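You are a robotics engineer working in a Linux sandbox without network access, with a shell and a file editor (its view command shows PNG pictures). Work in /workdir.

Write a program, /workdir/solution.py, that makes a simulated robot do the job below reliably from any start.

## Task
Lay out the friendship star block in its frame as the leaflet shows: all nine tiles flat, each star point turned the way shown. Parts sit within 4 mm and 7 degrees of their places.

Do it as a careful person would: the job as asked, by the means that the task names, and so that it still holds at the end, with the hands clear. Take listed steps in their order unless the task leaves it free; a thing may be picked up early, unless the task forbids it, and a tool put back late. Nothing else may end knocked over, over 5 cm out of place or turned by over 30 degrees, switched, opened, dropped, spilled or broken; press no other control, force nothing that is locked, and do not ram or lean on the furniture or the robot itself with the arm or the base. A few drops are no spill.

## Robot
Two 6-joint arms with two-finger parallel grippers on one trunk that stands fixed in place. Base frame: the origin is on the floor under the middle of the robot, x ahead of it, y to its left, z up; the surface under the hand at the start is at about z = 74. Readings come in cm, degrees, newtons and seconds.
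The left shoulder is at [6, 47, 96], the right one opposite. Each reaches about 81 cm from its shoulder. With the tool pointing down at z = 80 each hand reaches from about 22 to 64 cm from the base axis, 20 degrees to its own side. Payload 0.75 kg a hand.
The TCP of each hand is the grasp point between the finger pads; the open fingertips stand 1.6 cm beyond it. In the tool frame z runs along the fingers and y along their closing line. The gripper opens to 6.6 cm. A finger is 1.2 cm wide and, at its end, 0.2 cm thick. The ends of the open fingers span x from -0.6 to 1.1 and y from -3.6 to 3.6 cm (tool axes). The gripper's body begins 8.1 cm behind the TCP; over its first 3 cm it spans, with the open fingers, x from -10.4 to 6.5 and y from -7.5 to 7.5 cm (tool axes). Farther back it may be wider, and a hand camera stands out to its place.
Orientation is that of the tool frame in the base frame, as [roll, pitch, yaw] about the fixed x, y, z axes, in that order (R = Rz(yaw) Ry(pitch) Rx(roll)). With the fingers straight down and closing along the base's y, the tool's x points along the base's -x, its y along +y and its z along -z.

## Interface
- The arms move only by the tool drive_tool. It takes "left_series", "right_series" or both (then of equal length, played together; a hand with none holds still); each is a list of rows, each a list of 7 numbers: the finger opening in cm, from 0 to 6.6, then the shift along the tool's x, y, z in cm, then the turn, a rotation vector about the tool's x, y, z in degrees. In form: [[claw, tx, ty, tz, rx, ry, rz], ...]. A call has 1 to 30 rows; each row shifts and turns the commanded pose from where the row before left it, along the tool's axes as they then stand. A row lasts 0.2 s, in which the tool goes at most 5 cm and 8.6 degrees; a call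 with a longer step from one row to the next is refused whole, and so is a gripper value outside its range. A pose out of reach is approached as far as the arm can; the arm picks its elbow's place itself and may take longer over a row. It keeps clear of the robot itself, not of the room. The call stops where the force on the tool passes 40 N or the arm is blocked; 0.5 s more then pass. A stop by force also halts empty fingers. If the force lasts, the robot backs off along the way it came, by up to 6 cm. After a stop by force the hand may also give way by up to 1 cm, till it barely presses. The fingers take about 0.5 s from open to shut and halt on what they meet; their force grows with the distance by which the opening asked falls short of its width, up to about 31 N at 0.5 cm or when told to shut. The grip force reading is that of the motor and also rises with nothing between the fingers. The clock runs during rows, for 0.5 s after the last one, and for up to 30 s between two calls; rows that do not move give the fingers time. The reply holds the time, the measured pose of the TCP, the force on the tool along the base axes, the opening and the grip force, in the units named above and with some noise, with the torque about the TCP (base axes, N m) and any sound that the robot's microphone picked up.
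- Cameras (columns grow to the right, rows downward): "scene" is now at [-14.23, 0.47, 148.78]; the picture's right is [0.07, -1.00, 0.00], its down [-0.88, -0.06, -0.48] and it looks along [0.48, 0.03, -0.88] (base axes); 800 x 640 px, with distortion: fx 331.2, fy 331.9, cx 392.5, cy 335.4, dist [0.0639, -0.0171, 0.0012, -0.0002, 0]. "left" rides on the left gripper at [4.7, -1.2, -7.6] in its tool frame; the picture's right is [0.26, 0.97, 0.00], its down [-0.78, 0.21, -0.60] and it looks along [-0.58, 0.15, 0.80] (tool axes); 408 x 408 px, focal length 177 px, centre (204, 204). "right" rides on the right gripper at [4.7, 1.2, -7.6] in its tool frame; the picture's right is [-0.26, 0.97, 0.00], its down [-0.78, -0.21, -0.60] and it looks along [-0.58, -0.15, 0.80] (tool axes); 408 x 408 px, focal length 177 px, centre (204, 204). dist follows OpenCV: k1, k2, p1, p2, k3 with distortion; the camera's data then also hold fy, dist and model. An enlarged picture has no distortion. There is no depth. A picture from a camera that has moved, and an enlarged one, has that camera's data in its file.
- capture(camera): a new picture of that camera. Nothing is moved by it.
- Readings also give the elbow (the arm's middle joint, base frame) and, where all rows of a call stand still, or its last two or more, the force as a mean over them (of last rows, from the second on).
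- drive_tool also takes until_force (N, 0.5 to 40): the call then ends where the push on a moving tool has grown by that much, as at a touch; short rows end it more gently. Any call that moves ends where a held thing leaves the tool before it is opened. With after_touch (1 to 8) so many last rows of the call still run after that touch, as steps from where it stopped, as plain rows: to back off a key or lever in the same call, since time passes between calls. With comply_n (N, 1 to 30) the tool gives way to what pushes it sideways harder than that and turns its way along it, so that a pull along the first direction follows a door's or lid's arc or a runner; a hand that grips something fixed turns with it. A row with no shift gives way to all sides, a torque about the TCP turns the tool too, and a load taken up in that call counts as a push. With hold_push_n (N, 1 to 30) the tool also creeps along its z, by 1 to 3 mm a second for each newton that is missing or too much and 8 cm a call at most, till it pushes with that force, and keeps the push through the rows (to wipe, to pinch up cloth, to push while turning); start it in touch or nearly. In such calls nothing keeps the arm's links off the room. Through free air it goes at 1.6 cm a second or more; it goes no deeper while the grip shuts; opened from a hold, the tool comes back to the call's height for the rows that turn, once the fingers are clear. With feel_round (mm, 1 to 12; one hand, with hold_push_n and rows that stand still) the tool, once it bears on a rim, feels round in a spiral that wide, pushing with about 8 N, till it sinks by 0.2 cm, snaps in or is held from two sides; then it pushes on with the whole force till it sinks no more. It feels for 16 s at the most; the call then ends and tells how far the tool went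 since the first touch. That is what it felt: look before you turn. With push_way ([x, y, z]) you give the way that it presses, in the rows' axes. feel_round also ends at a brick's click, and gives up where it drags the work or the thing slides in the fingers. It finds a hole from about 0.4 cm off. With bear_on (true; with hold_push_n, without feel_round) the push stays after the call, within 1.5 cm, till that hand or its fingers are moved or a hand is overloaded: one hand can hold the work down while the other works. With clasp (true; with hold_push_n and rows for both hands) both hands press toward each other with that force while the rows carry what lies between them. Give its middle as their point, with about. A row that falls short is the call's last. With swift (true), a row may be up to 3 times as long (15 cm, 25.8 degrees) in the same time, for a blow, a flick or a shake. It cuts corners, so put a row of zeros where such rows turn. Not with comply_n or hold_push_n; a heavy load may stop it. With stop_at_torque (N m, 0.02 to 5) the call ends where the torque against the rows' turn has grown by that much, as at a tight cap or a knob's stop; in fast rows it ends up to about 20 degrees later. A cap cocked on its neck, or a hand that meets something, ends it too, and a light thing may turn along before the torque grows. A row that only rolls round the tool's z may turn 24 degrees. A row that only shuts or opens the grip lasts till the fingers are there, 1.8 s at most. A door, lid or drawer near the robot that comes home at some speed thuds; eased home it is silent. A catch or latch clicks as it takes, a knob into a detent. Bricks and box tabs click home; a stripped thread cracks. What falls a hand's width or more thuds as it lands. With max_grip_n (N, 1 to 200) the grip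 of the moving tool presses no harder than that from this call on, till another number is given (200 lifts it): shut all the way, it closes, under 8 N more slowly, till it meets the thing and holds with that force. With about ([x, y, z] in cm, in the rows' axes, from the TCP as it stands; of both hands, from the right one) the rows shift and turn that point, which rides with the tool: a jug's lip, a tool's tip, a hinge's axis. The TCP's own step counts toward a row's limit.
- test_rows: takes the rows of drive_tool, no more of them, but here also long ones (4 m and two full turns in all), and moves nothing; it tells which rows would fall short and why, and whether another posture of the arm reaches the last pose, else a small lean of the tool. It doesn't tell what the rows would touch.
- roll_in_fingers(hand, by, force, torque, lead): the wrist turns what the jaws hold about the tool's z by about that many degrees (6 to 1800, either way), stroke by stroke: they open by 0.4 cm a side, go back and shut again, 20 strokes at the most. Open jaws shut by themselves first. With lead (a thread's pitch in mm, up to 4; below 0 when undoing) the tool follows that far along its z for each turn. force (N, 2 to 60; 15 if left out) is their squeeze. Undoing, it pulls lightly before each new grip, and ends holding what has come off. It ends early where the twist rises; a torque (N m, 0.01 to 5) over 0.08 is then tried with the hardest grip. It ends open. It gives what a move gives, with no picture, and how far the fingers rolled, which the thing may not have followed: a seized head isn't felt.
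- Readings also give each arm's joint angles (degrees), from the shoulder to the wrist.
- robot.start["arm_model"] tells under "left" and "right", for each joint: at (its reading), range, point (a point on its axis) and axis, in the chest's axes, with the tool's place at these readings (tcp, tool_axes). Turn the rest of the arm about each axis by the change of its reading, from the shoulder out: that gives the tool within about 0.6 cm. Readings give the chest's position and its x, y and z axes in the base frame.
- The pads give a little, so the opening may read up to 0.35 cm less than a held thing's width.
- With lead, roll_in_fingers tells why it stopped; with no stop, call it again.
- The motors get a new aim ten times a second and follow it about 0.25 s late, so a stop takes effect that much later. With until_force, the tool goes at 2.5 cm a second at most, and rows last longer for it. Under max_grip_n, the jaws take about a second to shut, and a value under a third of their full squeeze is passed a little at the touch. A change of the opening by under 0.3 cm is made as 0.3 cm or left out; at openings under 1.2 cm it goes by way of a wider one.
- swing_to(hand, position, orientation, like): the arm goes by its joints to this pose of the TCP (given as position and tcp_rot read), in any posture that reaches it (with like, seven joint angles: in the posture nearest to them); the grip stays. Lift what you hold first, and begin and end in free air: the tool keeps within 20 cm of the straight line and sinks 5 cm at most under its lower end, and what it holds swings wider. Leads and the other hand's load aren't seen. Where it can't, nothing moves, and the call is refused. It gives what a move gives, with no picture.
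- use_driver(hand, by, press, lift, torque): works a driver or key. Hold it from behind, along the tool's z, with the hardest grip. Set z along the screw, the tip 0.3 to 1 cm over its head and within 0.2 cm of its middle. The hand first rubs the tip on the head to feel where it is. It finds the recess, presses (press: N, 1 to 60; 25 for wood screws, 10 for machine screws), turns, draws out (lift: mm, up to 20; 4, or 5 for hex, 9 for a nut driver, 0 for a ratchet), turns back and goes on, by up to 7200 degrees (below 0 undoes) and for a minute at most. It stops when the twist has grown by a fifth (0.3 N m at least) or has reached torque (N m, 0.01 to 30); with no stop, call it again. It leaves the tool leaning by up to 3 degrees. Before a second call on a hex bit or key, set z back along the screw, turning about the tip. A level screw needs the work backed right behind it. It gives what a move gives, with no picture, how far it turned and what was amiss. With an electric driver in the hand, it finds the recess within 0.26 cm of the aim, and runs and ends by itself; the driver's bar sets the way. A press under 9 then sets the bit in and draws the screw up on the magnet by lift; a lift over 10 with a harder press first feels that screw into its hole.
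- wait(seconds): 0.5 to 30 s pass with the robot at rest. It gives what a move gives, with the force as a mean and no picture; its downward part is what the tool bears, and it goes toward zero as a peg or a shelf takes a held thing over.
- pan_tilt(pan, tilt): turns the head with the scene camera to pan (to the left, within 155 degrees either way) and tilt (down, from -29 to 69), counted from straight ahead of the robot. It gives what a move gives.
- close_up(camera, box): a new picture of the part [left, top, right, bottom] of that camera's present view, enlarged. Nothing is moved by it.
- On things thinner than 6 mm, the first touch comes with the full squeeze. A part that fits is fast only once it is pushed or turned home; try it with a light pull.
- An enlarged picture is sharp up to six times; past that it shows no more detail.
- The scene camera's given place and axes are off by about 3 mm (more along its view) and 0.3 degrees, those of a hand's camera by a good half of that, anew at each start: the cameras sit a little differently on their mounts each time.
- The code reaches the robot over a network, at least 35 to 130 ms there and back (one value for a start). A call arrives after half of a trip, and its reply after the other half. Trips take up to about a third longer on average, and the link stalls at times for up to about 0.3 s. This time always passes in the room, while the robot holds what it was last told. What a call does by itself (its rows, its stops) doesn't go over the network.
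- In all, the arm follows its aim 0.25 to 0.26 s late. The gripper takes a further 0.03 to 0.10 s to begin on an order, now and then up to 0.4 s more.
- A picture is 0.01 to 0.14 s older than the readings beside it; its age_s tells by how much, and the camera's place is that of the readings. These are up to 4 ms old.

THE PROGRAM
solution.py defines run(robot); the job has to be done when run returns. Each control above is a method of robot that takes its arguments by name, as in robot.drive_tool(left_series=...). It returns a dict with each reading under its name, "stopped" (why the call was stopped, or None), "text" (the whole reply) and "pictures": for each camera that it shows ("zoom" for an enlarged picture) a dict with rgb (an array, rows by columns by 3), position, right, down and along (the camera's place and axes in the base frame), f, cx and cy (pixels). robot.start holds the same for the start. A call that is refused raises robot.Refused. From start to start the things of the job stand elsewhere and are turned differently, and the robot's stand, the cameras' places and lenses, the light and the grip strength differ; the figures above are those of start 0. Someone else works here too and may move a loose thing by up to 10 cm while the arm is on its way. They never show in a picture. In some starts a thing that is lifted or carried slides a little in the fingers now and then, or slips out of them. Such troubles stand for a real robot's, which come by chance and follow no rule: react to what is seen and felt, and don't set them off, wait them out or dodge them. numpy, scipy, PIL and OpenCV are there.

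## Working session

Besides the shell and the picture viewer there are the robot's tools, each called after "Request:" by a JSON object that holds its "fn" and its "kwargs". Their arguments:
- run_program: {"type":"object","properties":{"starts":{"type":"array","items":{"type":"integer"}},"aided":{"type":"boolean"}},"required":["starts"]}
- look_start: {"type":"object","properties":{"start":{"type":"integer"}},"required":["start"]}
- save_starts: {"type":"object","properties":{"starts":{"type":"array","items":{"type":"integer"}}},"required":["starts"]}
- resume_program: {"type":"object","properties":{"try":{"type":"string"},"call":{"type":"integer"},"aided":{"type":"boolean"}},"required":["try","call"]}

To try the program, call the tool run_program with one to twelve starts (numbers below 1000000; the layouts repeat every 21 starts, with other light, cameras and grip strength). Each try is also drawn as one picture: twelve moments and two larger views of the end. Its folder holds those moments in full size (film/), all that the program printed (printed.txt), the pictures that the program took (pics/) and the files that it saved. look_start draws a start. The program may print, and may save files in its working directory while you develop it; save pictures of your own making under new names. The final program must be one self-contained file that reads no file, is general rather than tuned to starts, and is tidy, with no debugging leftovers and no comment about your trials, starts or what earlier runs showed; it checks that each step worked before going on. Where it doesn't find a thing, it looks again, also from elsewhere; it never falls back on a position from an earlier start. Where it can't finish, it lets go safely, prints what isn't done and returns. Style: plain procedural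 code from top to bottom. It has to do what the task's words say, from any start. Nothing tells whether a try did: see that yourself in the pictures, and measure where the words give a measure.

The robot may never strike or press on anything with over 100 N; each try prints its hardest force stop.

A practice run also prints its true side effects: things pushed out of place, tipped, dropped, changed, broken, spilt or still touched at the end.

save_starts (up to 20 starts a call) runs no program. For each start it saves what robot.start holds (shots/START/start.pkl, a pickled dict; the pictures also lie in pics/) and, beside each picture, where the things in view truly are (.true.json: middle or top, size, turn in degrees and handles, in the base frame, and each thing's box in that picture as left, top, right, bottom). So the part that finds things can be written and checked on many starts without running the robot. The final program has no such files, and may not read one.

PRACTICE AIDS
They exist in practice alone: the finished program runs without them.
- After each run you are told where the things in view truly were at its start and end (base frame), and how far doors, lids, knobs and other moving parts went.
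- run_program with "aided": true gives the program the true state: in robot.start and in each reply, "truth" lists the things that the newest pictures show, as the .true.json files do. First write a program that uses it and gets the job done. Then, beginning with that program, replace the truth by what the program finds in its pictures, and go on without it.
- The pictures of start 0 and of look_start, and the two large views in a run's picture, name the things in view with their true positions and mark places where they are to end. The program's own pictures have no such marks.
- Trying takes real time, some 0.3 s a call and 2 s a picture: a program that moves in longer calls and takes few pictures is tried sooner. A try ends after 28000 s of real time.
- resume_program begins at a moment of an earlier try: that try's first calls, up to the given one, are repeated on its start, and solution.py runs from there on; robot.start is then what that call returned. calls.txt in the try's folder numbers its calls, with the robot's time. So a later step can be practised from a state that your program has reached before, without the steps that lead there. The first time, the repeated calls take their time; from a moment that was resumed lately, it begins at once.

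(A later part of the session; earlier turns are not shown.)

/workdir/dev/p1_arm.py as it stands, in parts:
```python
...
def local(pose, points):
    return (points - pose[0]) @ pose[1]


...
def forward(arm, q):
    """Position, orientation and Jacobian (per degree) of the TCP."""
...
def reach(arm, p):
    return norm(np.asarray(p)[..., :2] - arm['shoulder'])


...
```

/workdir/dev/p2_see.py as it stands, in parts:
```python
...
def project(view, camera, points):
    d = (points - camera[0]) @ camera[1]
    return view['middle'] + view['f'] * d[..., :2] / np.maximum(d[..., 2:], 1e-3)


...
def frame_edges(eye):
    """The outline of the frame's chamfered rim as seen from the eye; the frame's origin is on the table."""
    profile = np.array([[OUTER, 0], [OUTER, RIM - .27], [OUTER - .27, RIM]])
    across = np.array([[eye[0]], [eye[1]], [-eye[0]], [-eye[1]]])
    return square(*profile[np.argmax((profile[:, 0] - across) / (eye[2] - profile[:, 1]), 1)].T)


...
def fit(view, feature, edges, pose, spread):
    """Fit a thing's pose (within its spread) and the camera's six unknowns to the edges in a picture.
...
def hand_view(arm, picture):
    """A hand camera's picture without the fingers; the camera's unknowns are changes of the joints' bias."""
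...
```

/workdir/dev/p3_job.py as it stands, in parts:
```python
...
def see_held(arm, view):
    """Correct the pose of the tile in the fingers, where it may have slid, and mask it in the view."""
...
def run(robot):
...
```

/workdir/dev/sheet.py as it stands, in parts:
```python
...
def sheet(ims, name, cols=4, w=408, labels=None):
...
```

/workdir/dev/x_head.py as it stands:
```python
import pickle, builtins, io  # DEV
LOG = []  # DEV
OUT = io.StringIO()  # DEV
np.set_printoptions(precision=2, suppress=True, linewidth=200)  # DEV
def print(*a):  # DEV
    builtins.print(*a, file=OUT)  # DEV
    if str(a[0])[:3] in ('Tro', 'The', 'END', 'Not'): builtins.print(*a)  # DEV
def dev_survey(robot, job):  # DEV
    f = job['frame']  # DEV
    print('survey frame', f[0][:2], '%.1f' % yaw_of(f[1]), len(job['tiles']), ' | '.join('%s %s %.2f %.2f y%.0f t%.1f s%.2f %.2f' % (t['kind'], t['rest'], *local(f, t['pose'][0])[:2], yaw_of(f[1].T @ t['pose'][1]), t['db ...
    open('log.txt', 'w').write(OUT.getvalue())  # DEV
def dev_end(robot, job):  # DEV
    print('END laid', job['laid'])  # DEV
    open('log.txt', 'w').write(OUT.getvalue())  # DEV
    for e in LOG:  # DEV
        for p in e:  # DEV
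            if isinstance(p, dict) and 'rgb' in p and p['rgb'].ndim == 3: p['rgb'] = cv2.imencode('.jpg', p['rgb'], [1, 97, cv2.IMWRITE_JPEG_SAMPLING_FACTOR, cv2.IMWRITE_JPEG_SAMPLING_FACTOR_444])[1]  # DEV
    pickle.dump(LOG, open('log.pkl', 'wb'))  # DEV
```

```bash
cd /workdir && cat runs/011_start3/log.txt | cut -c1-330
```

```text
calibrated left [ 4.77 -1.18 -7.63] [1.   1.   0.83 1.  ] [-0.15 -0.05  0.47  0.01] 6.6
calibrated right [ 4.88  1.25 -7.69] [0.61 1.   1.   1.  ] [ 0.65  0.04 -0.17 -0.06] 6.6
star {1: np.float64(0.9713717770126512), -1: np.float64(0.8632461864111493)}
survey frame [47.95 -4.27] 0.6 9 
shift right point [ 37.24 -24.86  75.6 ] to [ 43.  -31.   75.6] cost 0.1
   see point True [1.   0.89 1.   1.   0.94] [-0.06 -0.43 -0.  ] -0.4 bias [ 0.16 -0.01 -0.15  0.59 -0.18 -0.69]
   lower 0 [0.12 0.01 0.16]
   lower 1 [-0.01  0.14 -0.  ]
   grip 4.97 [-0.02  0.14 -0.02]
survey frame [47.96 -4.27] 0.6 9 
pull [47.96 -4.27 74.  ] [ 41. -13.  74.] [-9.19  0.25  0.9 ]
   see frame False [0.12 0.33 0.34 0.  ] [ 0.94 -0.03 -0.  ] -0.6 bias [ 0.55 -0.19 -0.09  0.77 -0.26 -1.32]
   see frame False [0.14 0.12 0.42 0.  ] [-0.54  0.    0.  ] 0.4 bias [-0.06  0.1  -0.18  0.35 -0.13 -0.24]
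   see frame False [0.68 0.2  0.36 0.14] [ 0.24 -0.8   0.  ] -1.8 bias [ 0.64  0.12 -0.18  1.5   0.09 -3.53]
   see frame False [0.33 0.3  0.49 0.  ] [ 1.11  0.15 -0.  ] -0.4 bias [ 0.6  -0.15  0.01  0.84  0.1  -0.94]
Trouble: the frame is not where it was seen
survey frame [53.22 -8.4 ] -7.1 9 
pull [53.22 -8.4  74.  ] [ 44. -16.  74.] [-9.19  0.25  0.9 ]
   see frame True [1.   1.   0.51 0.  ] [ 0.35 -0.28 -0.  ] 0.4 bias [ 0.46 -0.14 -0.25 -0.53 -0.66  0.35]
   lower 0 [0.13 0.01 0.13]
   grip 2.83 [-0.09  0.23  0.14]
survey frame [ 43.95 -14.92] -5.5 9 
shift left corner [65.13 28.19 75.6 ] to [60.  33.  75.6] cost 0.6
   see corner True [0.83 1.   1.   0.94 0.89] [-0.14  0.23 -0.  ] 0.3 bias [ 0.17 -0.13 -0.07 -0.89  0.31 -0.86]
   lower 0 [-0.05  0.   -0.04]
   grip 4.99 [ 0.05 -0.03 -0.08]
survey frame [ 43.95 -14.93] -5.6 9 
lay [0 0] corner [ 60.7  -27.87  75.6 ] entry [-1.1 -1.1]
   see corner True [1.   0.89 0.94 1.   0.72] [ 0.25 -0.07  0.  ] -1.3 bias [ 0.67  0.01 -0.15 -0.93 -0.77  0.15]
   lower 0 [ 0.08  0.1  -0.22]
   lower 1 [-0.07 -0.11 -0.31]
   lower 2 [ 0.1  -0.05  0.14]
   grip 4.97 [ 0.04 -0.06  0.08]
   held [0.44 1.   0.86 1.   1.  ] [ 0.21 -0.04 -0.64] [-0.03 -0.04 -0.02] [ 0.06 -1.43 -0.01] 4.97
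   see frame True [0.6  0.83 0.   0.97] [ 0.78 -0.22 -0.  ] 0.0 bias [ 0.83 -0.1  -0.02 -0.79 -0.77  0.17]
   lower 0 [-0.   -0.11 -0.23]
   lower 1 [ 0.02  0.12 -0.02]
   held [0.56 1.   0.86 1.   1.  ] [ 0.2  -0.04 -0.63] [-0.   -0.    0.01] [ 0.03 -0.2   0.01] 4.97
   see frame True [1.   0.   0.   0.88] [-0.65  0.06 -0.  ] -0.3 bias [ 0.74 -0.05 -0.15 -0.82 -0.8   0.07]
   slid [ 0.34 -0.21] 0.94 tilt [-0.1  -0.26  0.37]
   held [0.44 1.   0.71 1.   1.  ] [ 0.2  -0.04 -0.63] [-0.  0.  0.] [0.03 0.   0.01] 4.97
   see frame True [1.   0.   0.   0.88] [ 0.05 -0.01  0.  ] 0.0 bias [ 0.73 -0.06 -0.13 -0.76 -0.81  0.04]
   slid [-0.9  -0.36] 1.05 tilt [0.12 0.1  0.19]
   held [0.56 1.   0.71 1.   1.  ] [ 0.2  -0.04 -0.63] [ 0.  0. -0.] [ 0.03 -0.02 -0.  ] 4.97
   see frame True [1.   0.   0.   0.88] [-0.05 -0.03 -0.  ] -0.1 bias [ 0.71 -0.05 -0.14 -0.7  -0.82 -0.01]
   slid [-0.6  -0.32] 1.21 tilt [-0.09  0.18 -0.15]
   down [-0.53 -0.36] 0.51 depth 0.64
survey frame [ 43.94 -14.87] -5.6 9 corner floor 4.60 -4.99 y-0 t2.9 s1.00 0.50
lay [0 1] point [ 52.91 -33.79  75.6 ] entry [-1.1  -1.05]
   see point True [1.   0.89 1.   1.  ] [ 0.23 -0.01  0.  ] -0.6 bias [ 0.73 -0.02 -0.05 -0.75 -0.93 -0.16]
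   lower 0 [ 0.1   0.05 -0.1 ]
   grip 4.97 [ 0.1   0.01 -0.18]
   held [1.   0.94 1.   1.   1.  ] [ 0.18 -0.03 -0.87] [-0.09 -0.03  0.01] [-0.04 -2.06  0.1 ] 4.97
   see frame True [0.58 0.95 0.   1.  ] [ 0.75 -0.2   0.  ] -0.1 bias [ 0.93 -0.09  0.15 -0.87 -1.36 -0.13]
   lower 0 [ 0.02  0.04 -0.02]
   held [1. 1. 1. 1. 1.] [ 0.17 -0.04 -0.86] [-0.   -0.01  0.01] [-0.05 -0.24  0.07] 4.97
   see frame True [0.56 1.   0.   1.  ] [-0.64  0.13 -0.  ] 0.1 bias [ 0.8  -0.11  0.08 -0.87 -1.43 -0.19]
   slid [ 0.43 -0.09] 1.05 tilt [-0.2  -0.15  0.28]
   held [0.83 1.   0.5  1.   1.  ] [ 0.18 -0.05 -0.87] [ 0.   -0.01 -0.  ] [-0.03 -0.15  0.05] 4.97
   see frame True [1. 1. 0. 1.] [ 0.04 -0.03  0.  ] -0.0 bias [ 0.81 -0.1   0.1  -0.88 -1.47 -0.19]
   slid [-1.13 -0.12] 0.87 tilt [ 0.04 -0.01  0.13]
   held [0.83 1.   0.75 1.   1.  ] [ 0.17 -0.05 -0.86] [-0.    0.    0.01] [-0.04 -0.01  0.03] 4.97
   see frame True [1. 1. 0. 1.] [-0.03  0.05 -0.  ] -0.0 bias [ 0.8  -0.17  0.06 -0.86 -1.48 -0.22]
   slid [-0.73 -0.09] 1.40 tilt [-0.07 -0.21  0.18]
   held [1.   1.   0.62 1.   1.  ] [ 0.17 -0.05 -0.86] [-0. -0. -0.] [-0.02  0.06  0.  ] 4.97
   see frame True [1. 1. 0. 1.] [ 0.04 -0.04  0.  ] 0.0 bias [ 0.81 -0.08  0.11 -0.85 -1.52 -0.22]
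   slid [-0.6  -0.09] 1.02 tilt [0.13 0.01 0.21]
   down [-0.27 -0.16] 0.84 depth 0.87
survey frame [ 43.93 -14.92] -5.6 9 corner floor 4.68 -5.19 y-1 t2.8 s1.00 0.50 | point floor 4.87 0.09 y89 t2.8 s1.00 0.50
lay [0 2] corner [ 34.23 -35.84  75.6 ] entry [-1.1  -1.05]
   see corner True [0.83 0.61 0.67 0.94 0.83] [ 0.36 -0.16 -0.  ] -0.5 bias [ 0.85 -0.14  0.16 -0.85 -1.48 -0.28]
   lower 0 [0.22 0.05 0.17]
   lower 1 [-0.02  0.02  0.  ]
   grip 4.97 [-0.1   0.11 -0.08]
   held [1.   1.   1.   0.88 1.  ] [ 0.17 -0.03 -0.81] [-0.03 -0.03 -0.03] [ 0.01 -1.87  0.17] 4.97
   see frame True [0.72 1.   0.   1.  ] [ 0.6  -0.14  0.  ] -0.1 bias [ 0.99 -0.1   0.29 -0.85 -1.39 -0.18]
   lower 0 [ 0.04  0.   -0.16]
   lower 1 [0.04 0.01 0.05]
   held [1.   1.   1.   0.88 1.  ] [ 0.16 -0.04 -0.79] [-0.01 -0.01  0.02] [ 0.   -0.26  0.15] 4.97
   see frame True [0.95 1.   0.   1.  ] [-0.6   0.13  0.  ] 0.0 bias [ 0.87 -0.1   0.2  -0.8  -1.56 -0.3 ]
   slid [ 0.21 -0.06] 0.80 tilt [ 0.21 -0.37  0.19]
   held [1.   1.   1.   0.62 1.  ] [ 0.16 -0.04 -0.79] [-0.    0.    0.01] [ 0.01 -0.09  0.07] 4.97
   see frame True [1. 1. 0. 1.] [ 0. -0.  0.] -0.0 bias [ 0.87 -0.09  0.2  -0.78 -1.62 -0.33]
   slid [-1.08 -0.23] 0.94 tilt [ 0.23 -0.05  0.59]
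   held [1.  1.  1.  0.5 1. ] [ 0.16 -0.03 -0.78] [0.   0.01 0.01] [ 0.01 -0.16  0.05] 4.97
   see frame True [0.96 1.   0.   1.  ] [ 0.07  0.05 -0.  ] 0.0 bias [ 0.87 -0.14  0.2  -0.78 -1.6  -0.33]
   slid [-0.84 -0.17] 1.42 tilt [ 0.34 -0.33  0.44]
   held [1.  1.  1.  0.5 1. ] [ 0.16 -0.03 -0.78] [-0. -0. -0.] [0.02 0.1  0.02] 4.97
   see frame True [1. 1. 0. 1.] [-0.06 -0.01  0.  ] -0.0 bias [ 0.86 -0.11  0.2  -0.76 -1.64 -0.35]
   slid [-0.62 -0.24] 0.98 tilt [-0.14  0.27  0.73]
   down [-0.59 -0.25] 0.59 depth 0.79
survey frame [ 43.92 -15.21] -6.2 9 corner floor 4.69 -5.17 y-0 t2.7 s1.00 0.56 | point floor 4.86 0.10 y90 t2.4 s1.00 0.61 | corner askew 4.84 5.30 y-2 t5.5 s1.00 0.50
shift right corner [ 49.3  -10.47  76.25] to [27.  -7.  75.6] cost 3.6
   see corner True [1.   0.94 1.   1.  ] [-0.21  0.03  0.44] 1.2 bias [ 0.83 -0.07  0.19 -0.8  -1.62 -0.22]
   lower 0 [ 0.01 -0.05 -0.27]
   lower 1 [ 0.01 -0.03  0.02]
   grip 4.97 [-0.03 -0.07 -0.03]
survey frame [ 43.92 -15.21] -6.2 10 point floor 4.81 0.01 y89 t2.6 s1.00 0.50 | corner floor 4.69 -5.16 y-0 t2.7 s1.00 0.50 | corner floor 3.87 5.31 y-0 t3.1 s0.71 0.00
survey frame [ 43.91 -15.21] -6.1 10 point floor 4.82 0.00 y89 t2.4 s1.00 0.56 | corner floor 4.69 -5.17 y-0 t2.7 s1.00 0.61 | corner floor 3.90 5.29 y0 t3.1 s0.70 0.00
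survey frame [ 43.89 -15.21] -6.2 10 point floor 4.82 0.01 y89 t2.4 s1.00 0.50 | corner floor 4.69 -5.16 y-0 t2.6 s1.00 0.50 | corner floor 3.89 5.32 y0 t2.2 s0.72 0.00
survey frame [ 43.91 -15.21] -6.2 10 point floor 4.82 0.01 y89 t2.5 s1.00 0.44 | corner floor 4.69 -5.17 y-0 t2.8 s1.00 0.56 | corner floor 3.94 5.30 y-0 t2.4 s0.73 0.06
Trouble: the frame and nine tiles are not all seen
survey frame [ 43.91 -15.21] -6.2 10 point floor 4.82 0.01 y89 t2.5 s1.00 0.44 | corner floor 4.69 -5.17 y-0 t2.8 s1.00 0.56 | corner floor 3.90 5.30 y-0 t3.4 s0.73 0.00
survey frame [ 43.91 -15.21] -6.2 9 corner floor 4.70 -5.17 y-0 t2.7 s1.00 0.56 | point floor 4.82 0.00 y89 t2.4 s1.00 0.50
lay [0 2] corner [26.77 -6.68 75.6 ] entry [-1.1  -0.96]
   see corner True [0.94 0.94 1.   0.72] [ 0.25 -0.28  0.  ] -0.1 bias [ 0.89 -0.07  0.14 -0.75 -1.66 -0.24]
   lower 0 [0.13 0.14 0.11]
   grip 4.97 [0.16 0.13 0.08]
   held [0.8  1.   0.86 1.   1.  ] [ 0.29 -0.03 -0.53] [-0.04 -0.03  0.08] [ 0.02 -1.63 -0.04] 4.97
   see frame False [0.46 1.   0.   1.  ] [ 0.77  0.03 -0.  ] -0.1 bias [ 1.01 -0.12  0.26 -0.74 -1.56 -0.16]
   held [0.3 1.  1.  1.  1. ] [ 0.29 -0.02 -0.5 ] [-0.01  0.01  0.04] [-0.01 -0.47  0.03] 4.97
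   see frame True [1. 1. 0. 1.] [ 0.09  0.06 -0.  ] -0.1 bias [ 0.89 -0.11  0.15 -0.72 -1.63 -0.3 ]
   lower 0 [-0.11  0.06 -0.29]
   lower 1 [ 0.13 -0.09  0.06]
   held [0.5 1.  1.  1.  1. ] [ 0.28 -0.02 -0.49] [-0.  0.  0.] [ 0.   -0.16 -0.02] 4.97
   see frame True [1. 1. 0. 1.] [-0.05  0.03  0.  ] -0.0 bias [ 0.88 -0.08  0.14 -0.7  -1.63 -0.33]
   slid [-0.47 -0.06] 0.83 tilt [0.19 0.07 0.4 ]
   down [-0.42 -0.06] 0.64 depth 0.50
survey frame [ 43.91 -15.21] -6.2 9 corner floor 4.60 5.09 y-1 t2.9 s1.00 0.44 | corner floor 4.66 -5.20 y0 t2.6 s1.00 0.83 | point floor 4.77 -0.08 y90 t2.4 s0.99 0.89
lay [1 0] point [ 43.19 -30.75  75.6 ] entry [-1.38 -1.1 ]
   see point True [1.   1.   1.   1.   0.78] [ 0.2  -0.05 -0.  ] 0.3 bias [ 0.86 -0.14  0.13 -0.6  -1.36 -0.32]
   lower 0 [0.18 0.14 0.12]
   grip 4.97 [0.19 0.11 0.11]
   held [1.   0.86 1.   0.33 1.  ] [ 0.33 -0.02 -0.62] [-0.1  -0.02 -0.02] [-0.01 -1.94  0.15] 4.97
   see frame True [1.  0.5 0.  0.8] [ 0.03 -0.08  0.  ] 0.1 bias [ 0.88 -0.13  0.12 -0.61 -1.35 -0.28]
   lower 0 [0.07 0.16 0.07]
   held [1.   1.   1.   0.33 1.  ] [ 0.32 -0.03 -0.58] [-0.01 -0.01  0.03] [ 0.02 -0.23  0.12] 4.97
   see frame True [0.88 0.   0.   0.93] [ 0.04 -0.    0.  ] -0.1 bias [ 0.88 -0.13  0.13 -0.58 -1.36 -0.32]
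   slid [-0.07 -0.32] 1.16 tilt [-0.08 -0.15  0.45]
   down [-0.04 -0.41] 0.56 depth 0.59
survey frame [ 43.91 -15.21] -6.2 10 corner floor 4.61 5.14 y1 t2.5 s1.00 0.17 | point floor -0.02 -4.86 y-1 t2.5 s1.00 0.50 | corner floor 5.20 -5.19 y-1 t1.0 s1.00 0.44 | point floor 5.06 -0.01 y91 t2.3 s0.99 0.94 | corner askew -5.71 -5.04 y-0 t0.5 s0.75 0.00
Trouble: a corner tile cannot be gripped
survey frame [ 43.91 -15.21] -6.2 10 corner floor 4.61 5.14 y0 t2.5 s1.00 0.28 | point floor -0.02 -4.86 y-1 t2.4 s1.00 0.44 | corner floor 5.20 -5.19 y-1 t1.1 s1.00 0.44 | point floor 5.06 -0.01 y91 t2.4 s0.99 0.94 | corner askew -5.71 -5.04 y0 t0.5 s0.75 0.00
Trouble: a corner tile cannot be gripped
survey frame [ 43.91 -15.21] -6.2 10 corner floor 4.61 5.14 y1 t2.5 s1.00 0.11 | point floor -0.02 -4.86 y-1 t2.4 s1.00 0.44 | corner floor 5.20 -5.19 y-1 t1.0 s1.00 0.44 | point floor 5.06 -0.01 y91 t2.4 s0.99 0.94 | corner askew -5.71 -5.04 y-0 t0.5 s0.75 0.00
Trouble: a corner tile cannot be gripped
survey frame [ 43.91 -15.21] -6.2 10 corner floor 4.61 5.14 y1 t2.5 s1.00 0.22 | point floor -0.02 -4.86 y-1 t2.5 s1.00 0.44 | corner floor 5.20 -5.19 y-1 t1.0 s1.00 0.44 | point floor 5.06 -0.01 y91 t2.3 s0.99 0.94 | corner askew -5.71 -5.04 y0 t0.5 s0.75 0.00
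Trouble: a corner tile cannot be gripped
END laid 4
```

```bash
cd /workdir && cat runs/011_start0/log.txt | cut -c1-300; ls runs/011_start0
```

```text
calibrated left [ 4.91 -1.33 -8.03] [1.   1.   0.78 1.  ] [-0.1  -0.07  0.14 -0.01] 6.6
calibrated right [ 4.72  1.34 -7.65] [0.83 0.94 1.   1.  ] [ 0.06  0.02 -0.08 -0.02] 6.6
star {1: np.float64(0.9739595283901755), -1: np.float64(0.8542935407262046)}
survey frame [55.03 -3.23] 1.7 9 
shift right corner [ 36.7  -15.44  75.6 ] to [ 27.  -18.   75.6] cost 0.2
   see corner True [0.72 1.   0.94 1.   0.94] [ 0.18  0.32 -0.  ] 1.2 bias [-0.18 -0.28  0.18  1.5   3.41  2.3 ]
   see corner True [0.94 1.   1.   1.   0.89] [ 0.06  0.05 -0.  ] 0.1 bias [-0.18 -0.3   0.21  1.55  3.27  2.37]
   lower 0 [-0.09  0.04  0.01]
   grip 4.97 [-0.04  0.06 -0.05]
survey frame [55.03 -3.23] 1.7 9 
shift right corner [ 53.01 -23.07  75.6 ] to [ 58.  -33.   75.6] cost 0.1
   see corner True [1.   0.83 1.   0.78 0.89] [0.14 0.53 0.  ] 0.5 bias [-0.35 -0.3   0.32  1.58  3.02  2.47]
   lower 0 [ 0.   -0.05 -0.03]
   grip 4.97 [ 0.05 -0.04 -0.05]
survey frame [55.03 -3.23] 1.7 9 
pull [55.03 -3.23 74.  ] [ 44. -16.  74.] [-9.19  0.25  0.9 ]
   see frame True [1.   1.   0.83 0.  ] [ 0.15 -0.03 -0.  ] 0.2 bias [-0.34 -0.37  0.27  1.75  3.09  2.47]
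   lower 0 [ 0.07 -0.03  0.04]
   grip 2.82 [ 0.05 -0.02  0.04]
survey frame [ 43.86 -15.48] 1.7 9 
shift left corner [57.4  19.23 75.6 ] to [56.  21.  75.6] cost 0.2
   see corner True [1.   1.   0.94 1.  ] [ 0.63  0.33 -0.  ] 0.5 bias [ 0.41  0.05  0.15  0.02  1.01 -0.77]
   see corner True [1.   1.   0.94 0.83 0.44] [ 0.03  0.03 -0.  ] -0.3 bias [ 0.44 -0.03  0.11 -0.16  1.59 -0.51]
   lower 0 [-0.15  0.17 -0.32]
   lower 1 [-0.08 -0.16 -0.27]
   lower 2 [0.15 0.12 0.26]
   lower 3 [ 0.03 -0.11  0.1 ]
   grip 4.97 [-0.   -0.13  0.04]
survey frame [ 43.86 -15.47] 1.7 9 
shift left centre [65.83 27.72 75.6 ] to [60.  31.  75.6] cost 1.4
   see centre True [1.   1.   0.33 0.78 1.  ] [ 0.74  0.45 -0.  ] -0.5 bias [ 0.71 -0.15  0.1  -0.52  1.66 -0.17]
   see centre False [0.94 0.94 0.22 1.   1.  ] [0.01 0.03 0.  ] -0.1 bias [ 0.69 -0.13  0.09 -0.37  1.81 -0.2 ]
   see centre True [0.94 1.   0.5  0.72 1.  ] [ 0.18 -0.01 -0.  ] 0.2 bias [ 0.74 -0.21  0.08 -0.64  1.75 -0.25]
   see centre True [1.   1.   0.39 1.   1.  ] [-0.16  0.01  0.  ] -0.0 bias [ 0.71 -0.09  0.09 -0.49  1.71 -0.22]
   lower 0 [-0.28  0.01 -0.29]
   lower 1 [0.22 0.06 0.06]
   grip 4.97 [0.46 0.02 0.  ]
survey frame [ 43.87 -15.47] 1.7 9 
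lay [0 0] corner [ 58.05 -33.9   75.6 ] entry [-1.1 -1.1]
   see corner True [0.83 0.94 1.   0.89 0.89] [0.2  0.57 0.  ] 0.5 bias [-0.52 -0.39  0.35  1.7   3.12  2.5 ]
   lower 0 [-0.04 -0.06  0.09]
   grip 4.97 [-0.1  -0.05 -0.  ]
   held [1.   1.   1.   0.38 1.  ] [-0.12 -0.04 -0.72] [-0.26 -0.04 -0.01] [ 0.1  -0.48 -0.08] 4.97
   see frame False [0.5  0.83 0.   0.79] [ 1.07  0.12 -0.  ] 0.8 bias [-0.47 -0.65  0.46  1.94  3.01  2.69]
   held [1.   0.86 1.   0.62 1.  ] [-0.12 -0.05 -0.7 ] [-0.   -0.02  0.02] [ 0.09 -0.13 -0.05] 4.97
   see frame False [0. 1. 0. 1.] [-0.    0.12 -0.  ] 0.4 bias [-0.63 -0.59  0.15  1.88  2.94  2.56]
   held [0.94 0.86 1.   0.5  1.  ] [-0.12 -0.05 -0.69] [-0.    0.01  0.01] [ 0.04 -0.24  0.01] 4.97
   see frame True [0.22 1.   0.8  0.93] [ 2.25  0.02 -0.  ] 0.6 bias [ 0.02 -0.71  0.76  1.33  2.79  3.12]
   lower 0 [0.16 0.01 0.15]
   held [0.94 0.86 1.   0.25 1.  ] [-0.13 -0.04 -0.68] [-0.01  0.01  0.01] [ 0.07  0.27 -0.01] 4.97
   see frame False [0.47 0.   0.   1.  ] [-0.01  0.38 -0.  ] 0.3 bias [-0.1  -0.74  0.81  1.35  2.78  3.1 ]
Trouble: the frame or the held tile is not seen as expected
survey frame [ 43.86 -15.48] 1.7 9 
lay [0 0] corner [ 50.96 -42.17  75.6 ] entry [-1.1 -1.1]
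   see corner True [1.   0.83 1.   1.  ] [-0.25  0.76  0.  ] 0.6 bias [-0.28 -0.59  0.76  1.37  2.89  3.09]
   lower 0 [-0.1   0.07  0.01]
   grip 4.97 [-0.05  0.06 -0.03]
   held [0.94 1.   1.   0.5  1.  ] [-0.01 -0.05 -0.81] [-0.19 -0.05 -0.08] [ 0.15 -1.6  -0.21] 4.97
   see frame False [0.26 0.   0.   0.93] [0.6  0.11 0.  ] 0.6 bias [-0.23 -0.63  0.92  1.4   2.91  3.28]
   held [0.89 0.57 1.   0.33 1.  ] [-0.02 -0.04 -0.78] [-0.01  0.01  0.03] [ 0.11 -0.4  -0.2 ] 4.97
   see frame False [0.14 1.   0.   1.  ] [ 0.47  0.2  -0.  ] 0.3 bias [-0.34 -0.96  0.75  1.7   2.64  2.98]
   held [0.89 0.57 1.   0.5  1.  ] [-0.02 -0.07 -0.79] [ 0.   -0.02 -0.01] [ 0.09 -0.1  -0.1 ] 4.97
   see frame True [0.25 1.   0.8  0.86] [ 1.97  0.   -0.  ] 0.4 bias [ 0.2  -0.88  1.13  1.35  2.76  3.39]
   lower 0 [ 0.1  -0.01  0.19]
   lower 1 [-0.12 -0.03 -0.08]
   held [1.   0.29 1.   1.   1.  ] [-0.01 -0.09 -0.81] [ 0.   -0.02 -0.02] [ 0.11  0.03 -0.13] 4.97
   see frame False [0.53 0.   0.   1.  ] [0.28 0.48 0.  ] 0.6 bias [ 0.08 -0.93  1.25  1.37  2.74  3.43]
Trouble: the frame or the held tile is not seen as expected
survey frame [ 43.86 -15.47] 1.7 9 
lay [0 0] corner [ 59.96 -32.2   75.6 ] entry [-1.1 -1.1]
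   see corner True [1.   0.78 1.   1.  ] [-0.23  0.7   0.  ] 0.4 bias [-0.13 -0.78  1.16  1.37  2.87  3.3 ]
   lower 0 [-0.1   0.06 -0.1 ]
   grip 4.98 [-0.12  0.13 -0.22]
   held [0.89 0.86 1.   0.62 1.  ] [-0.03 -0.05 -1.  ] [-0.14 -0.05 -0.08] [ 0.08 -1.34 -0.12] 4.98
   see frame False [0.29 0.5  0.   0.79] [ 1.05  0.21 -0.  ] 0.5 bias [-0.06 -1.1   1.28  1.57  2.69  3.33]
   held [0.67 0.62 1.   0.88 1.  ] [-0.03 -0.07 -1.  ] [-0.   -0.01  0.  ] [ 0.08 -0.17 -0.14] 4.98
   see frame False [0. 1. 0. 1.] [-0.    0.15 -0.  ] 0.2 bias [-0.24 -1.03  0.91  1.56  2.65  3.23]
   held [0.89 0.75 1.   0.62 1.  ] [-0.05 -0.04 -0.92] [-0.02  0.03  0.07] [ 0.08 -0.27 -0.17] 4.98
   see frame True [0.28 1.   0.62 0.97] [ 1.88  0.02 -0.  ] 0.5 bias [ 0.26 -1.07  1.48  1.27  2.51  3.59]
   lower 0 [0.04 0.04 0.03]
   held [0.83 0.25 1.   0.62 1.  ] [-0.04 -0.08 -0.95] [ 0.01 -0.04 -0.02] [ 0.12 -0.07 -0.12] 4.98
   see frame False [0.53 0.   0.   0.91] [ 0.18  0.44 -0.  ] 0.3 bias [ 0.17 -1.11  1.57  1.24  2.52  3.59]
Trouble: the frame or the held tile is not seen as expected
survey frame [ 43.86 -15.47] 1.7 9 
lay [0 0] corner [ 52.94 -41.44  75.6 ] entry [-1.1 -1.1]
   see corner True [1. 1. 1. 1.] [-0.48  0.85  0.  ] 0.5 bias [-0.08 -0.92  1.41  1.29  2.57  3.53]
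   see corner True [1.   1.   1.   1.   0.83] [ 0.09 -0.    0.  ] 0.1 bias [-0.1  -0.91  1.46  1.4   2.68  3.51]
   lower 0 [-0.2   0.08 -0.02]
   grip 4.97 [-0.12  0.07 -0.04]
   held [0.94 1.17 1.   0.   1.  ] [-0.   -0.03 -0.74] [-0.11 -0.03 -0.01] [ 0.13 -1.56 -0.21] 4.97
   see frame False [0.54 0.67 0.   0.89] [ 0.83  0.22 -0.  ] 0.3 bias [-0.1  -1.3   1.64  1.74  2.34  3.42]
   held [0.94 0.83 1.   0.33 1.  ] [ 0.   -0.04 -0.74] [ 0. -0.  0.] [ 0.11 -0.36 -0.15] 4.97
   see frame False [0.05 1.   0.   1.  ] [ 0.55  0.23 -0.  ] 0.1 bias [-0.14 -1.31  1.46  1.76  2.38  3.33]
   held [0.94 0.83 1.   0.   1.  ] [-0.   -0.03 -0.72] [-0.01  0.01  0.02] [ 0.05 -0.05 -0.05] 4.97
   see frame True [0.19 1.   0.75 0.87] [ 1.79 -0.05 -0.  ] 0.3 bias [ 0.32 -1.2   1.7   1.2   2.48  3.77]
   lower 0 [ 0.05 -0.05 -0.06]
   held [1. 1. 1. 0. 1.] [-0.01 -0.03 -0.73] [-0.    0.   -0.01] [ 0.07  0.17 -0.02] 4.97
   see frame True [0.58 0.   0.   1.  ] [ 0.15  0.48 -0.  ] 0.4 bias [ 0.21 -1.24  1.79  1.18  2.48  3.78]
   slid [-0.66  0.33] 1.05 tilt [-0.26  0.35 -0.29]
   held [1. 1. 1. 0. 1.] [-0.   -0.02 -0.74] [ 0.  0. -0.] [ 0.08 -0.05 -0.05] 4.97
   see frame True [0.61 0.   0.   0.88] [ 0.27 -0.03  0.  ] 0.2 bias [ 0.23 -1.24  1.83  1.2   2.48  3.84]
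   slid [-0.48 -1.08] 1.02 tilt [-0.31  0.38 -0.07]
   held [1. 1. 1. 0. 1.] [-0.   -0.02 -0.74] [0. 0. 0.] [ 0.07 -0.01 -0.01] 4.97
   see frame False [0.45 0.   0.   0.88] [0.57 0.07 0.  ] -0.0 bias [ 0.28 -1.22  1.92  1.21  2.53  3.85]
Trouble: the frame or the held tile is not seen as expected
survey frame [ 43.86 -15.47] 1.7 9 
lay [0 0] corner [ 60.16 -32.38  75.6 ] entry [-1.1 -1.1]
   see corner True [1. 1. 1. 1.] [-0.36  0.7   0.  ] 0.4 bias [-0.04 -1.14  1.82  1.23  2.58  3.78]
   lower 0 [-0.1   0.04 -0.02]
   grip 4.98 [-0.13  0.03 -0.12]
   held [0.78 0.88 0.78 0.5  1.  ] [ 0.   -0.06 -0.96] [-0.11 -0.06 -0.14] [ 0.13 -1.16 -0.25] 4.98
   see frame False [0.25 0.5  0.   0.93] [ 0.97  0.12 -0.  ] 0.3 bias [ 0.01 -1.47  1.88  1.47  2.38  3.75]
   held [0.89 0.86 0.89 0.5  1.  ] [-0.   -0.06 -0.92] [-0.01 -0.01  0.04] [ 0.12 -0.2  -0.21] 4.98
   see frame False [0. 1. 0. 1.] [-0.    0.12 -0.  ] -0.1 bias [-0.11 -1.42  1.55  1.43  2.34  3.64]
   held [0.83 0.86 1.   0.62 1.  ] [-0.   -0.05 -0.93] [ 0.    0.01 -0.  ] [ 0.09 -0.39 -0.18] 4.98
   see frame True [0.09 1.   0.67 0.77] [ 2.04 -0.14 -0.  ] 0.1 bias [ 0.4  -1.44  2.12  1.1   2.4   3.96]
   lower 0 [ 0.06 -0.03 -0.06]
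   held [0.72 0.71 1.   0.88 1.  ] [-0.   -0.07 -0.92] [-0.   -0.02  0.  ] [ 0.11 -0.01 -0.13] 4.98
   see frame True [0.74 0.   0.   0.96] [-0.03  0.52 -0.  ] 0.4 bias [ 0.26 -1.48  2.18  1.07  2.39  3.97]
   slid [-0.42  0.45] 1.13 tilt [-0.46  0.15 -0.23]
   held [0.89 0.25 1.   0.88 1.  ] [-0.01 -0.1  -0.9 ] [-0.01 -0.03  0.03] [ 0.11 -0.08 -0.18] 4.98
   see frame True [0.57 0.   0.   0.87] [-0.04 -0.11  0.  ] 0.4 bias [ 0.25 -1.48  2.17  1.09  2.35  4.04]
   slid [-0.47 -1.22] 1.08 tilt [-0.   -0.23  0.05]
   held [0.94 0.2  1.   1.   1.  ] [-0.01 -0.12 -0.88] [-0.   -0.01  0.02] [ 0.1  -0.03 -0.15] 4.98
   see frame True [0.61 0.   0.   0.91] [-0.08  0.02 -0.  ] 0.2 bias [ 0.23 -1.49  2.17  1.12  2.33  4.05]
   slid [-0.36 -1.09] 1.09 tilt [ 0.02 -0.18  0.18]
   held [1.   0.2  1.   0.88 1.  ] [-0.02 -0.13 -0.86] [-0.   -0.01  0.02] [ 0.08 -0.02 -0.07] 4.98
   see frame True [0.59 0.   0.   0.88] [0.25 0.04 0.  ] -0.3 bias [ 0.24 -1.48  2.21  1.15  2.36  4.  ]
   slid [-0.74 -0.62] 1.05 tilt [-0.08  0.13  0.76]
Trouble: the tile does not slide into its place
survey frame [ 43.87 -15.47] 1.7 9 
lay [0 0] corner [ 53.58 -41.26  75.6 ] entry [-1.1 -1.1]
   see corner True [1.   0.94 1.   1.  ] [-0.71  0.83  0.  ] 0.1 bias [-0.   -1.28  2.03  1.14  2.45  3.92]
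   see corner True [1. 1. 1. 1.] [ 0.05 -0.02  0.  ] 0.0 bias [-0.02 -1.25  2.06  1.24  2.51  3.91]
   lower 0 [-0.    0.02  0.03]
   grip 4.97 [-0.02  0.    0.01]
   held [1.   0.83 1.   0.   1.  ] [ 0.16 -0.02 -0.71] [-0.08 -0.02 -0.02] [ 0.07 -1.57 -0.12] 4.97
   see frame True [0.67 1.   0.   0.86] [ 1.03  0.12 -0.  ] 0.1 bias [ 0.03 -1.66  2.28  1.6   2.19  3.74]
   lower 0 [-0.07 -0.03  0.08]
   held [1.   0.83 1.   0.   1.  ] [ 0.16 -0.02 -0.73] [ 0.01  0.   -0.02] [ 0.09 -0.35 -0.09] 4.97
   see frame False [0.4  0.   0.   0.88] [ 0.02  0.14 -0.  ] 0.2 bias [-0.02 -1.67  2.31  1.67  2.18  3.74]
Trouble: the frame or the held tile is not seen as expected
END laid 0
calls.txt
film
film.png
log.pkl
log.txt
pics
printed.txt
solution.py
```

```bash
cd /workdir && cat dev/sheet.py && ls dev && cat > dev/ov.py <<'EOF'
import sys, pickle, cv2, numpy as np
sys.path.insert(0,'dev')
import importlib, subprocess
subprocess.run('cat dev/p1_arm.py dev/x_head.py dev/p2_see.py dev/p3_job.py > dev/lib.py',shell=True)
import lib
from lib import *
from builtins import print
from sheet import sheet
def load(run):
    L=pickle.load(open('runs/%s/log.pkl'%run,'rb'))
    for e in L:
        for p in e:
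            if isinstance(p,dict) and 'rgb' in p and p['rgb'].ndim<3: p['rgb']=cv2.imdecode(p['rgb'],1)
    return L
def looks(L):
    out=[]
    for i,e in enumerate(L):
        if e[0]=='look' and i+1<len(L) and L[i+1][0]=='see': out.append((e[1],e[2],L[i+1][1]))
    return out
def draw(im,view,cam,segs,pose,col,s=2):
    for a,b in segs:
        P=np.linspace(a,b,30)@pose[1].T+pose[0]
        for u,v in project(view,cam,P):
            if abs(u)<3000 and abs(v)<3000: cv2.circle(im,(int((u+.5)*s),int((v+.5)*s)),1,col,-1)
def up(pic,s=2):
    return cv2.resize(pic['rgb'],None,fx=s,fy=s,interpolation=cv2.INTER_CUBIC)
EOF
cat > dev/t10.py <<'EOF'
from ov import *
L=load(sys.argv[1]); ks=[int(k) for k in sys.argv[2:]]
fr=[l for l in looks(L) if l[2]['kind']=='frame']
print(len(fr))
ims=[]
for k in ks:
    arm,pic,thing=fr[k]
    arm=dict(arm); arm['cov']=arm['cov'].copy()
    v=hand_view(arm,pic)
    if arm['held'] is not None: see_held(arm,v)
    im=up(pic)
    cam=v['camera'](np.zeros(6))
    draw(im,v,cam,frame_edges(local(thing['pose'],cam[0])),thing['pose'],(255,0,0))
    pose,x,cov,sh=fit(v,'dark',frame_edges,thing['pose'],[.7,.7,.01,.01,.01,1.2])
    cam=v['camera'](x)
    draw(im,v,cam,frame_edges(local(pose,cam[0])),pose,(0,0,255))
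    print(k,sh,pose[0]-thing['pose'][0],v['miss'])
    ims.append(im)
sheet(ims,'v.png',2,816,[str(k) for k in ks])
EOF
python dev/t10.py 011_start0 1 2 3 4
```

```text
import numpy as np, cv2
def sheet(ims, name, cols=4, w=408, labels=None):
    out=[]
    for i,im in enumerate(ims):
        im=np.ascontiguousarray(im); h=int(round(im.shape[0]*w/im.shape[1]))
        im=cv2.resize(im,(w,h),interpolation=cv2.INTER_AREA if w<im.shape[1] else cv2.INTER_CUBIC)
        if labels: cv2.putText(im,str(labels[i]),(4,16),0,.5,(255,255,0),1,cv2.LINE_AA)
        out.append(im)
    H=max(i.shape[0] for i in out); out=[np.pad(i,((0,H-i.shape[0]),(0,0),(0,0))) for i in out]
    while len(out)%cols: out.append(out[0]*0)
    cv2.imwrite(name,np.vstack([np.hstack(out[i:i+cols]) for i in range(0,len(out),cols)])[...,::-1])
base1.py
kin.py
lib.py
p1_arm.py
p2_see.py
p3_job.py
sheet.py
t1.py
t2.py
t3.py
t4.py
t5.py
t6.py
t7.py
t8.py
t9.py
vis0.py
x1.py
x2.py
x_head.py
28
1 [0.42 0.83 0.   0.83] [ 1.09  0.12 -0.  ] [np.float64(-0.3213524597781141), np.float64(-0.00990955222691553), nan, np.float64(0.0294416093857075)]
2 [0. 1. 0. 1.] [-0.   0.1 -0. ] [nan, np.float64(0.041450781631080125), nan, np.float64(0.013327560737640676)]
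3 [0.25 1.   0.12 0.93] [ 2.01  0.06 -0.  ] [np.float64(-0.3252589344864458), np.float64(0.007403314678276887), np.float64(0.5901239588654301), np.float64(0.0328767539796056)]
4 [0.42 0.   0.   0.96] [-0.07  0.33 -0.  ] [np.float64(-0.1927101092651902), nan, nan, np.float64(0.0184154384268446)]
```

View /workdir/v.png

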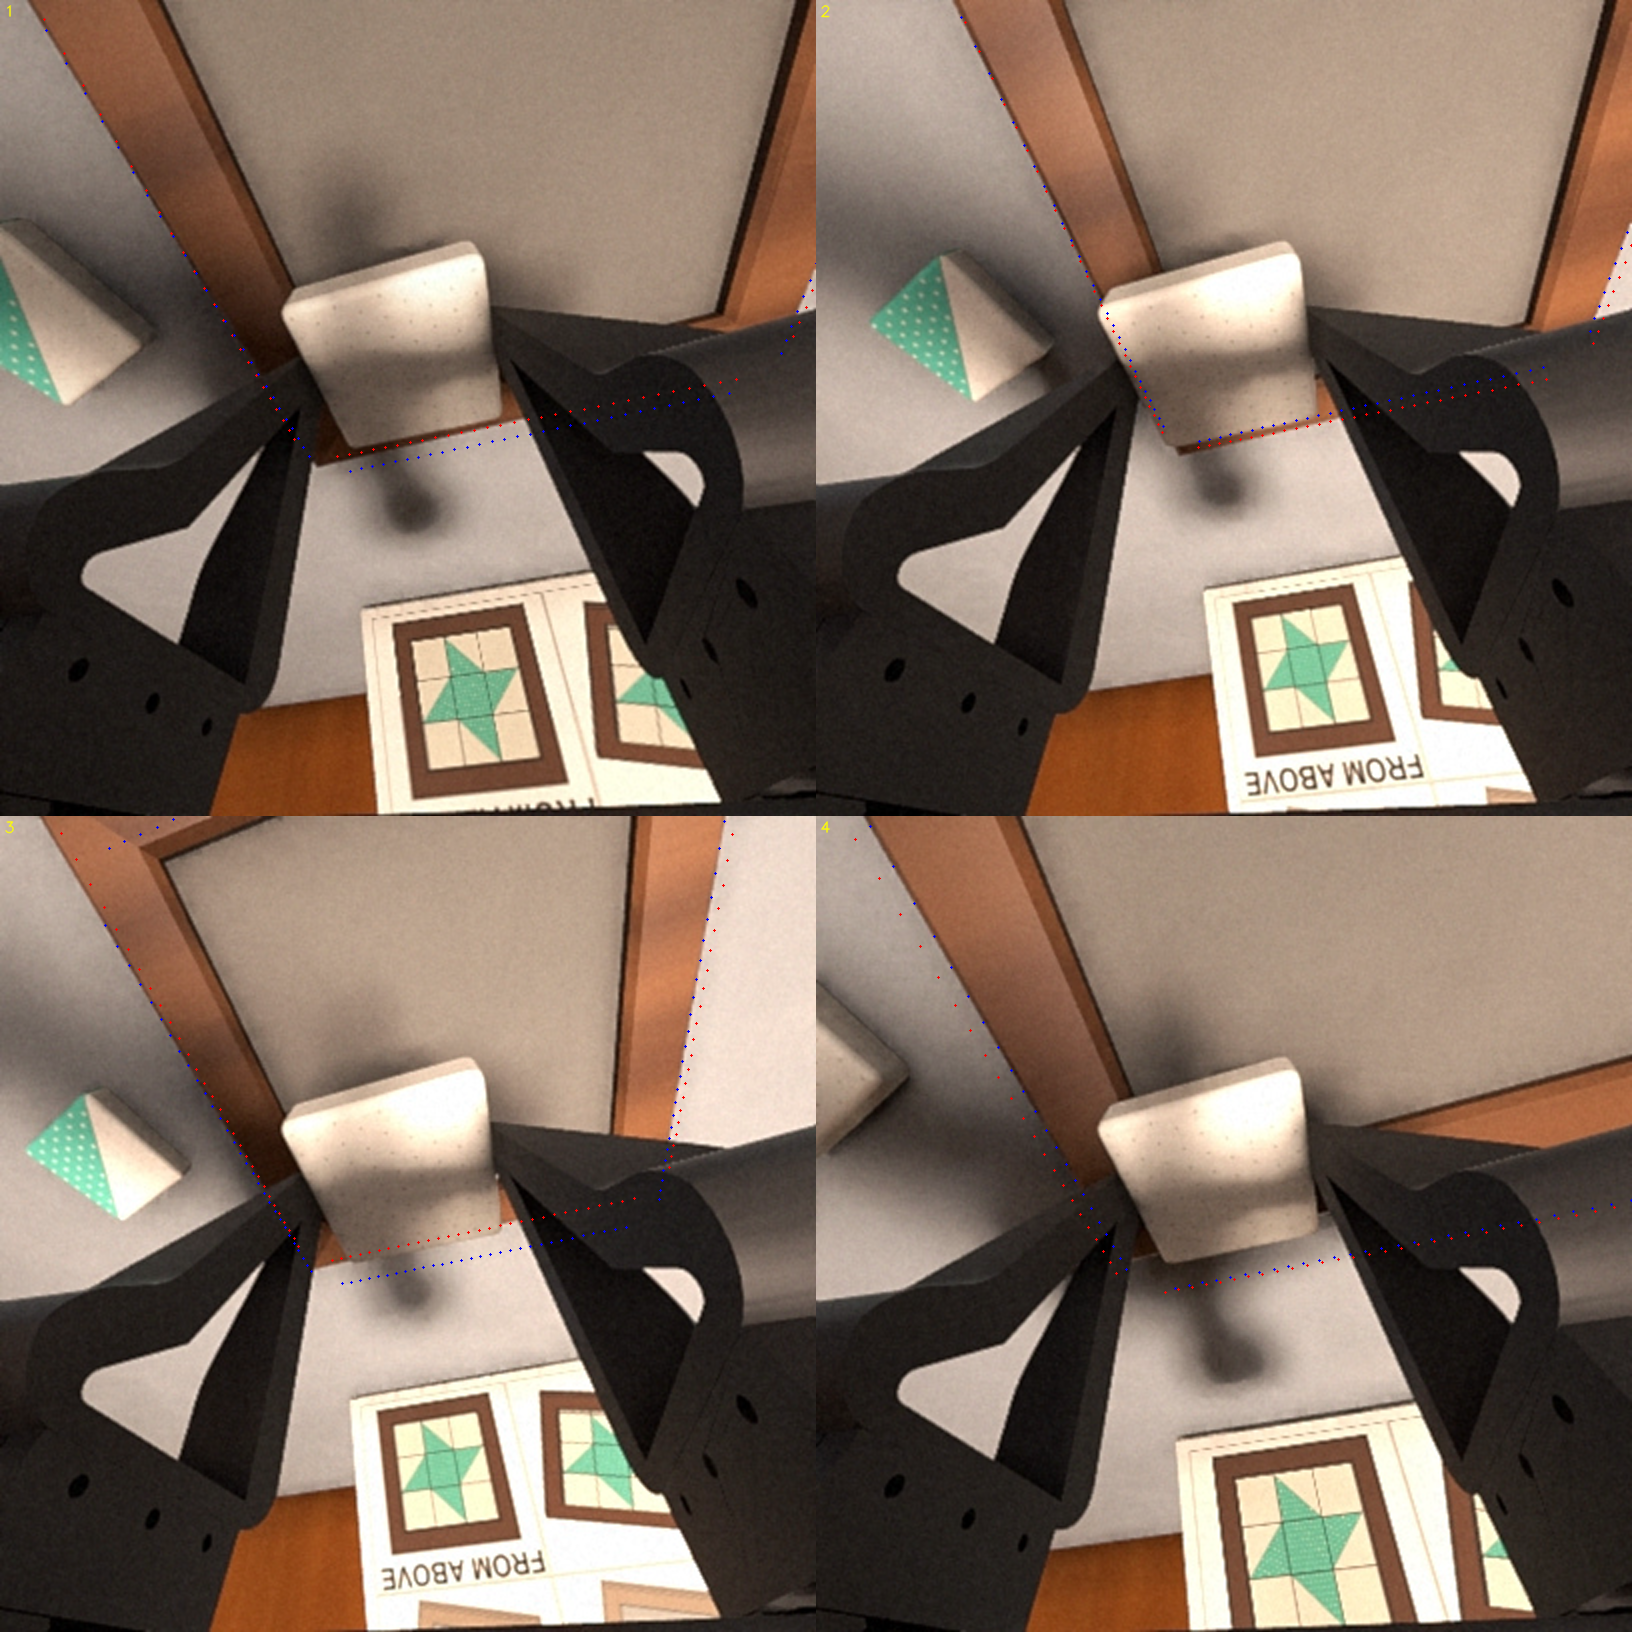

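```bash
cd /workdir && cat > dev/t11.py <<'EOF'
from ov import *
import matplotlib; matplotlib.use('Agg'); import matplotlib.pyplot as plt
fig,ax=plt.subplots(len(sys.argv)-1,6,figsize=(20,4*(len(sys.argv)-1)),squeeze=False)
for r,run in enumerate(sys.argv[1:]):
    L=load(run)
    M=[e for e in L if e[0]=='move']
    for hand,mk in (('left','x'),('right','o')):
        m=[e for e in M if e[1]==hand]
        if not m: continue
        q0,qd,lead,cmd,q=[np.array([e[k] for e in m]) for k in range(2,7)]; st=np.array([e[7] for e in m])
        arm=[e[1] for e in L if e[0]=='look' and e[1]['hand']==hand][0]
        P=np.array([forward(arm,x)[0] for x in q]); R=reach(arm,P)
        for j in range(6):
            ok=abs(qd-q0)[:,j]>.7
            ax[r,j].scatter(R[ok],(cmd-q)[ok,j],c=np.where(lead[ok,j]>0,'r','b'),marker=mk,s=np.where(st[ok]<1.1,30,6))
            ax[r,j].grid(True); ax[r,j].set_title('%s j%d'%(run,j))
plt.tight_layout(); plt.savefig('v.png',dpi=80)
EOF
python dev/t11.py 011_start0 011_start3
```

```text
Traceback (most recent call last):
  File "/workdir/dev/t11.py", line 2, in <module>
    import matplotlib; matplotlib.use('Agg'); import matplotlib.pyplot as plt
    ^^^^^^^^^^^^^^^^^
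ModuleNotFoundError: No module named 'matplotlib'
```

```bash
cd /workdir && cat > dev/plot.py <<'EOF'
import numpy as np, cv2
def scatter(x,y,cols,title='',size=None,w=330,h=300,ylim=None):
    im=np.full((h,w,3),255,np.uint8); x=np.asarray(x,float); y=np.asarray(y,float)
    if len(x)==0: return im
    x0,x1=x.min(),x.max()+1e-6; y0,y1=ylim or (y.min(),y.max()+1e-6)
    X=lambda v:int(35+(v-x0)/(x1-x0)*(w-45)); Y=lambda v:int(h-20-(v-y0)/(y1-y0)*(h-40))
    def ticks(a,b):
        s=10**np.floor(np.log10((b-a)/2)); s*=[1,2,5][int(np.searchsorted([7,14],(b-a)/s))]; return np.arange(np.ceil(a/s)*s,b,s)
    for t in ticks(x0,x1): cv2.line(im,(X(t),15),(X(t),h-15),(220,220,220)); cv2.putText(im,'%g'%round(t,3),(X(t)-8,h-4),0,.35,(0,0,0))
    for t in ticks(y0,y1): cv2.line(im,(30,Y(t)),(w,Y(t)),(220,220,220)); cv2.putText(im,'%g'%round(t,3),(1,Y(t)+3),0,.35,(0,0,0))
    for i in range(len(x)): cv2.circle(im,(X(x[i]),Y(y[i])),int(size[i]) if size is not None else 2,tuple(int(c) for c in cols[i]),-1)
    cv2.putText(im,title,(40,11),0,.4,(0,0,0)); return im
EOF
cat > dev/t11.py <<'EOF'
from ov import *
from plot import scatter
ims=[]
for r,run in enumerate(sys.argv[1:]):
    L=load(run)
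    M=[e for e in L if e[0]=='move']
    for hand in ('right',):
        m=[e for e in M if e[1]==hand]
        if not m: continue
        q0,qd,lead,cmd,q=[np.array([e[k] for e in m]) for k in range(2,7)]; st=np.array([e[7] for e in m])
        arm=[e[1] for e in L if e[0]=='look' and e[1]['hand']==hand][0]
        P=np.array([forward(arm,x)[0] for x in q]); R=reach(arm,P)
        for j in range(6):
            ok=(abs(qd-q0)[:,j]>.5)&(P[:,2]<90)
            ims.append(scatter(R[ok],(cmd-q)[ok,j],[(255,0,0) if l>0 else (0,0,255) for l in lead[ok,j]],'%s j%d'%(run,j),np.where(st[ok]<1.1,3,1),w=500))
sheet(ims,'v.png',3,500)
EOF
python dev/t11.py 011_start0 011_start3
```

```text
(no output)
```

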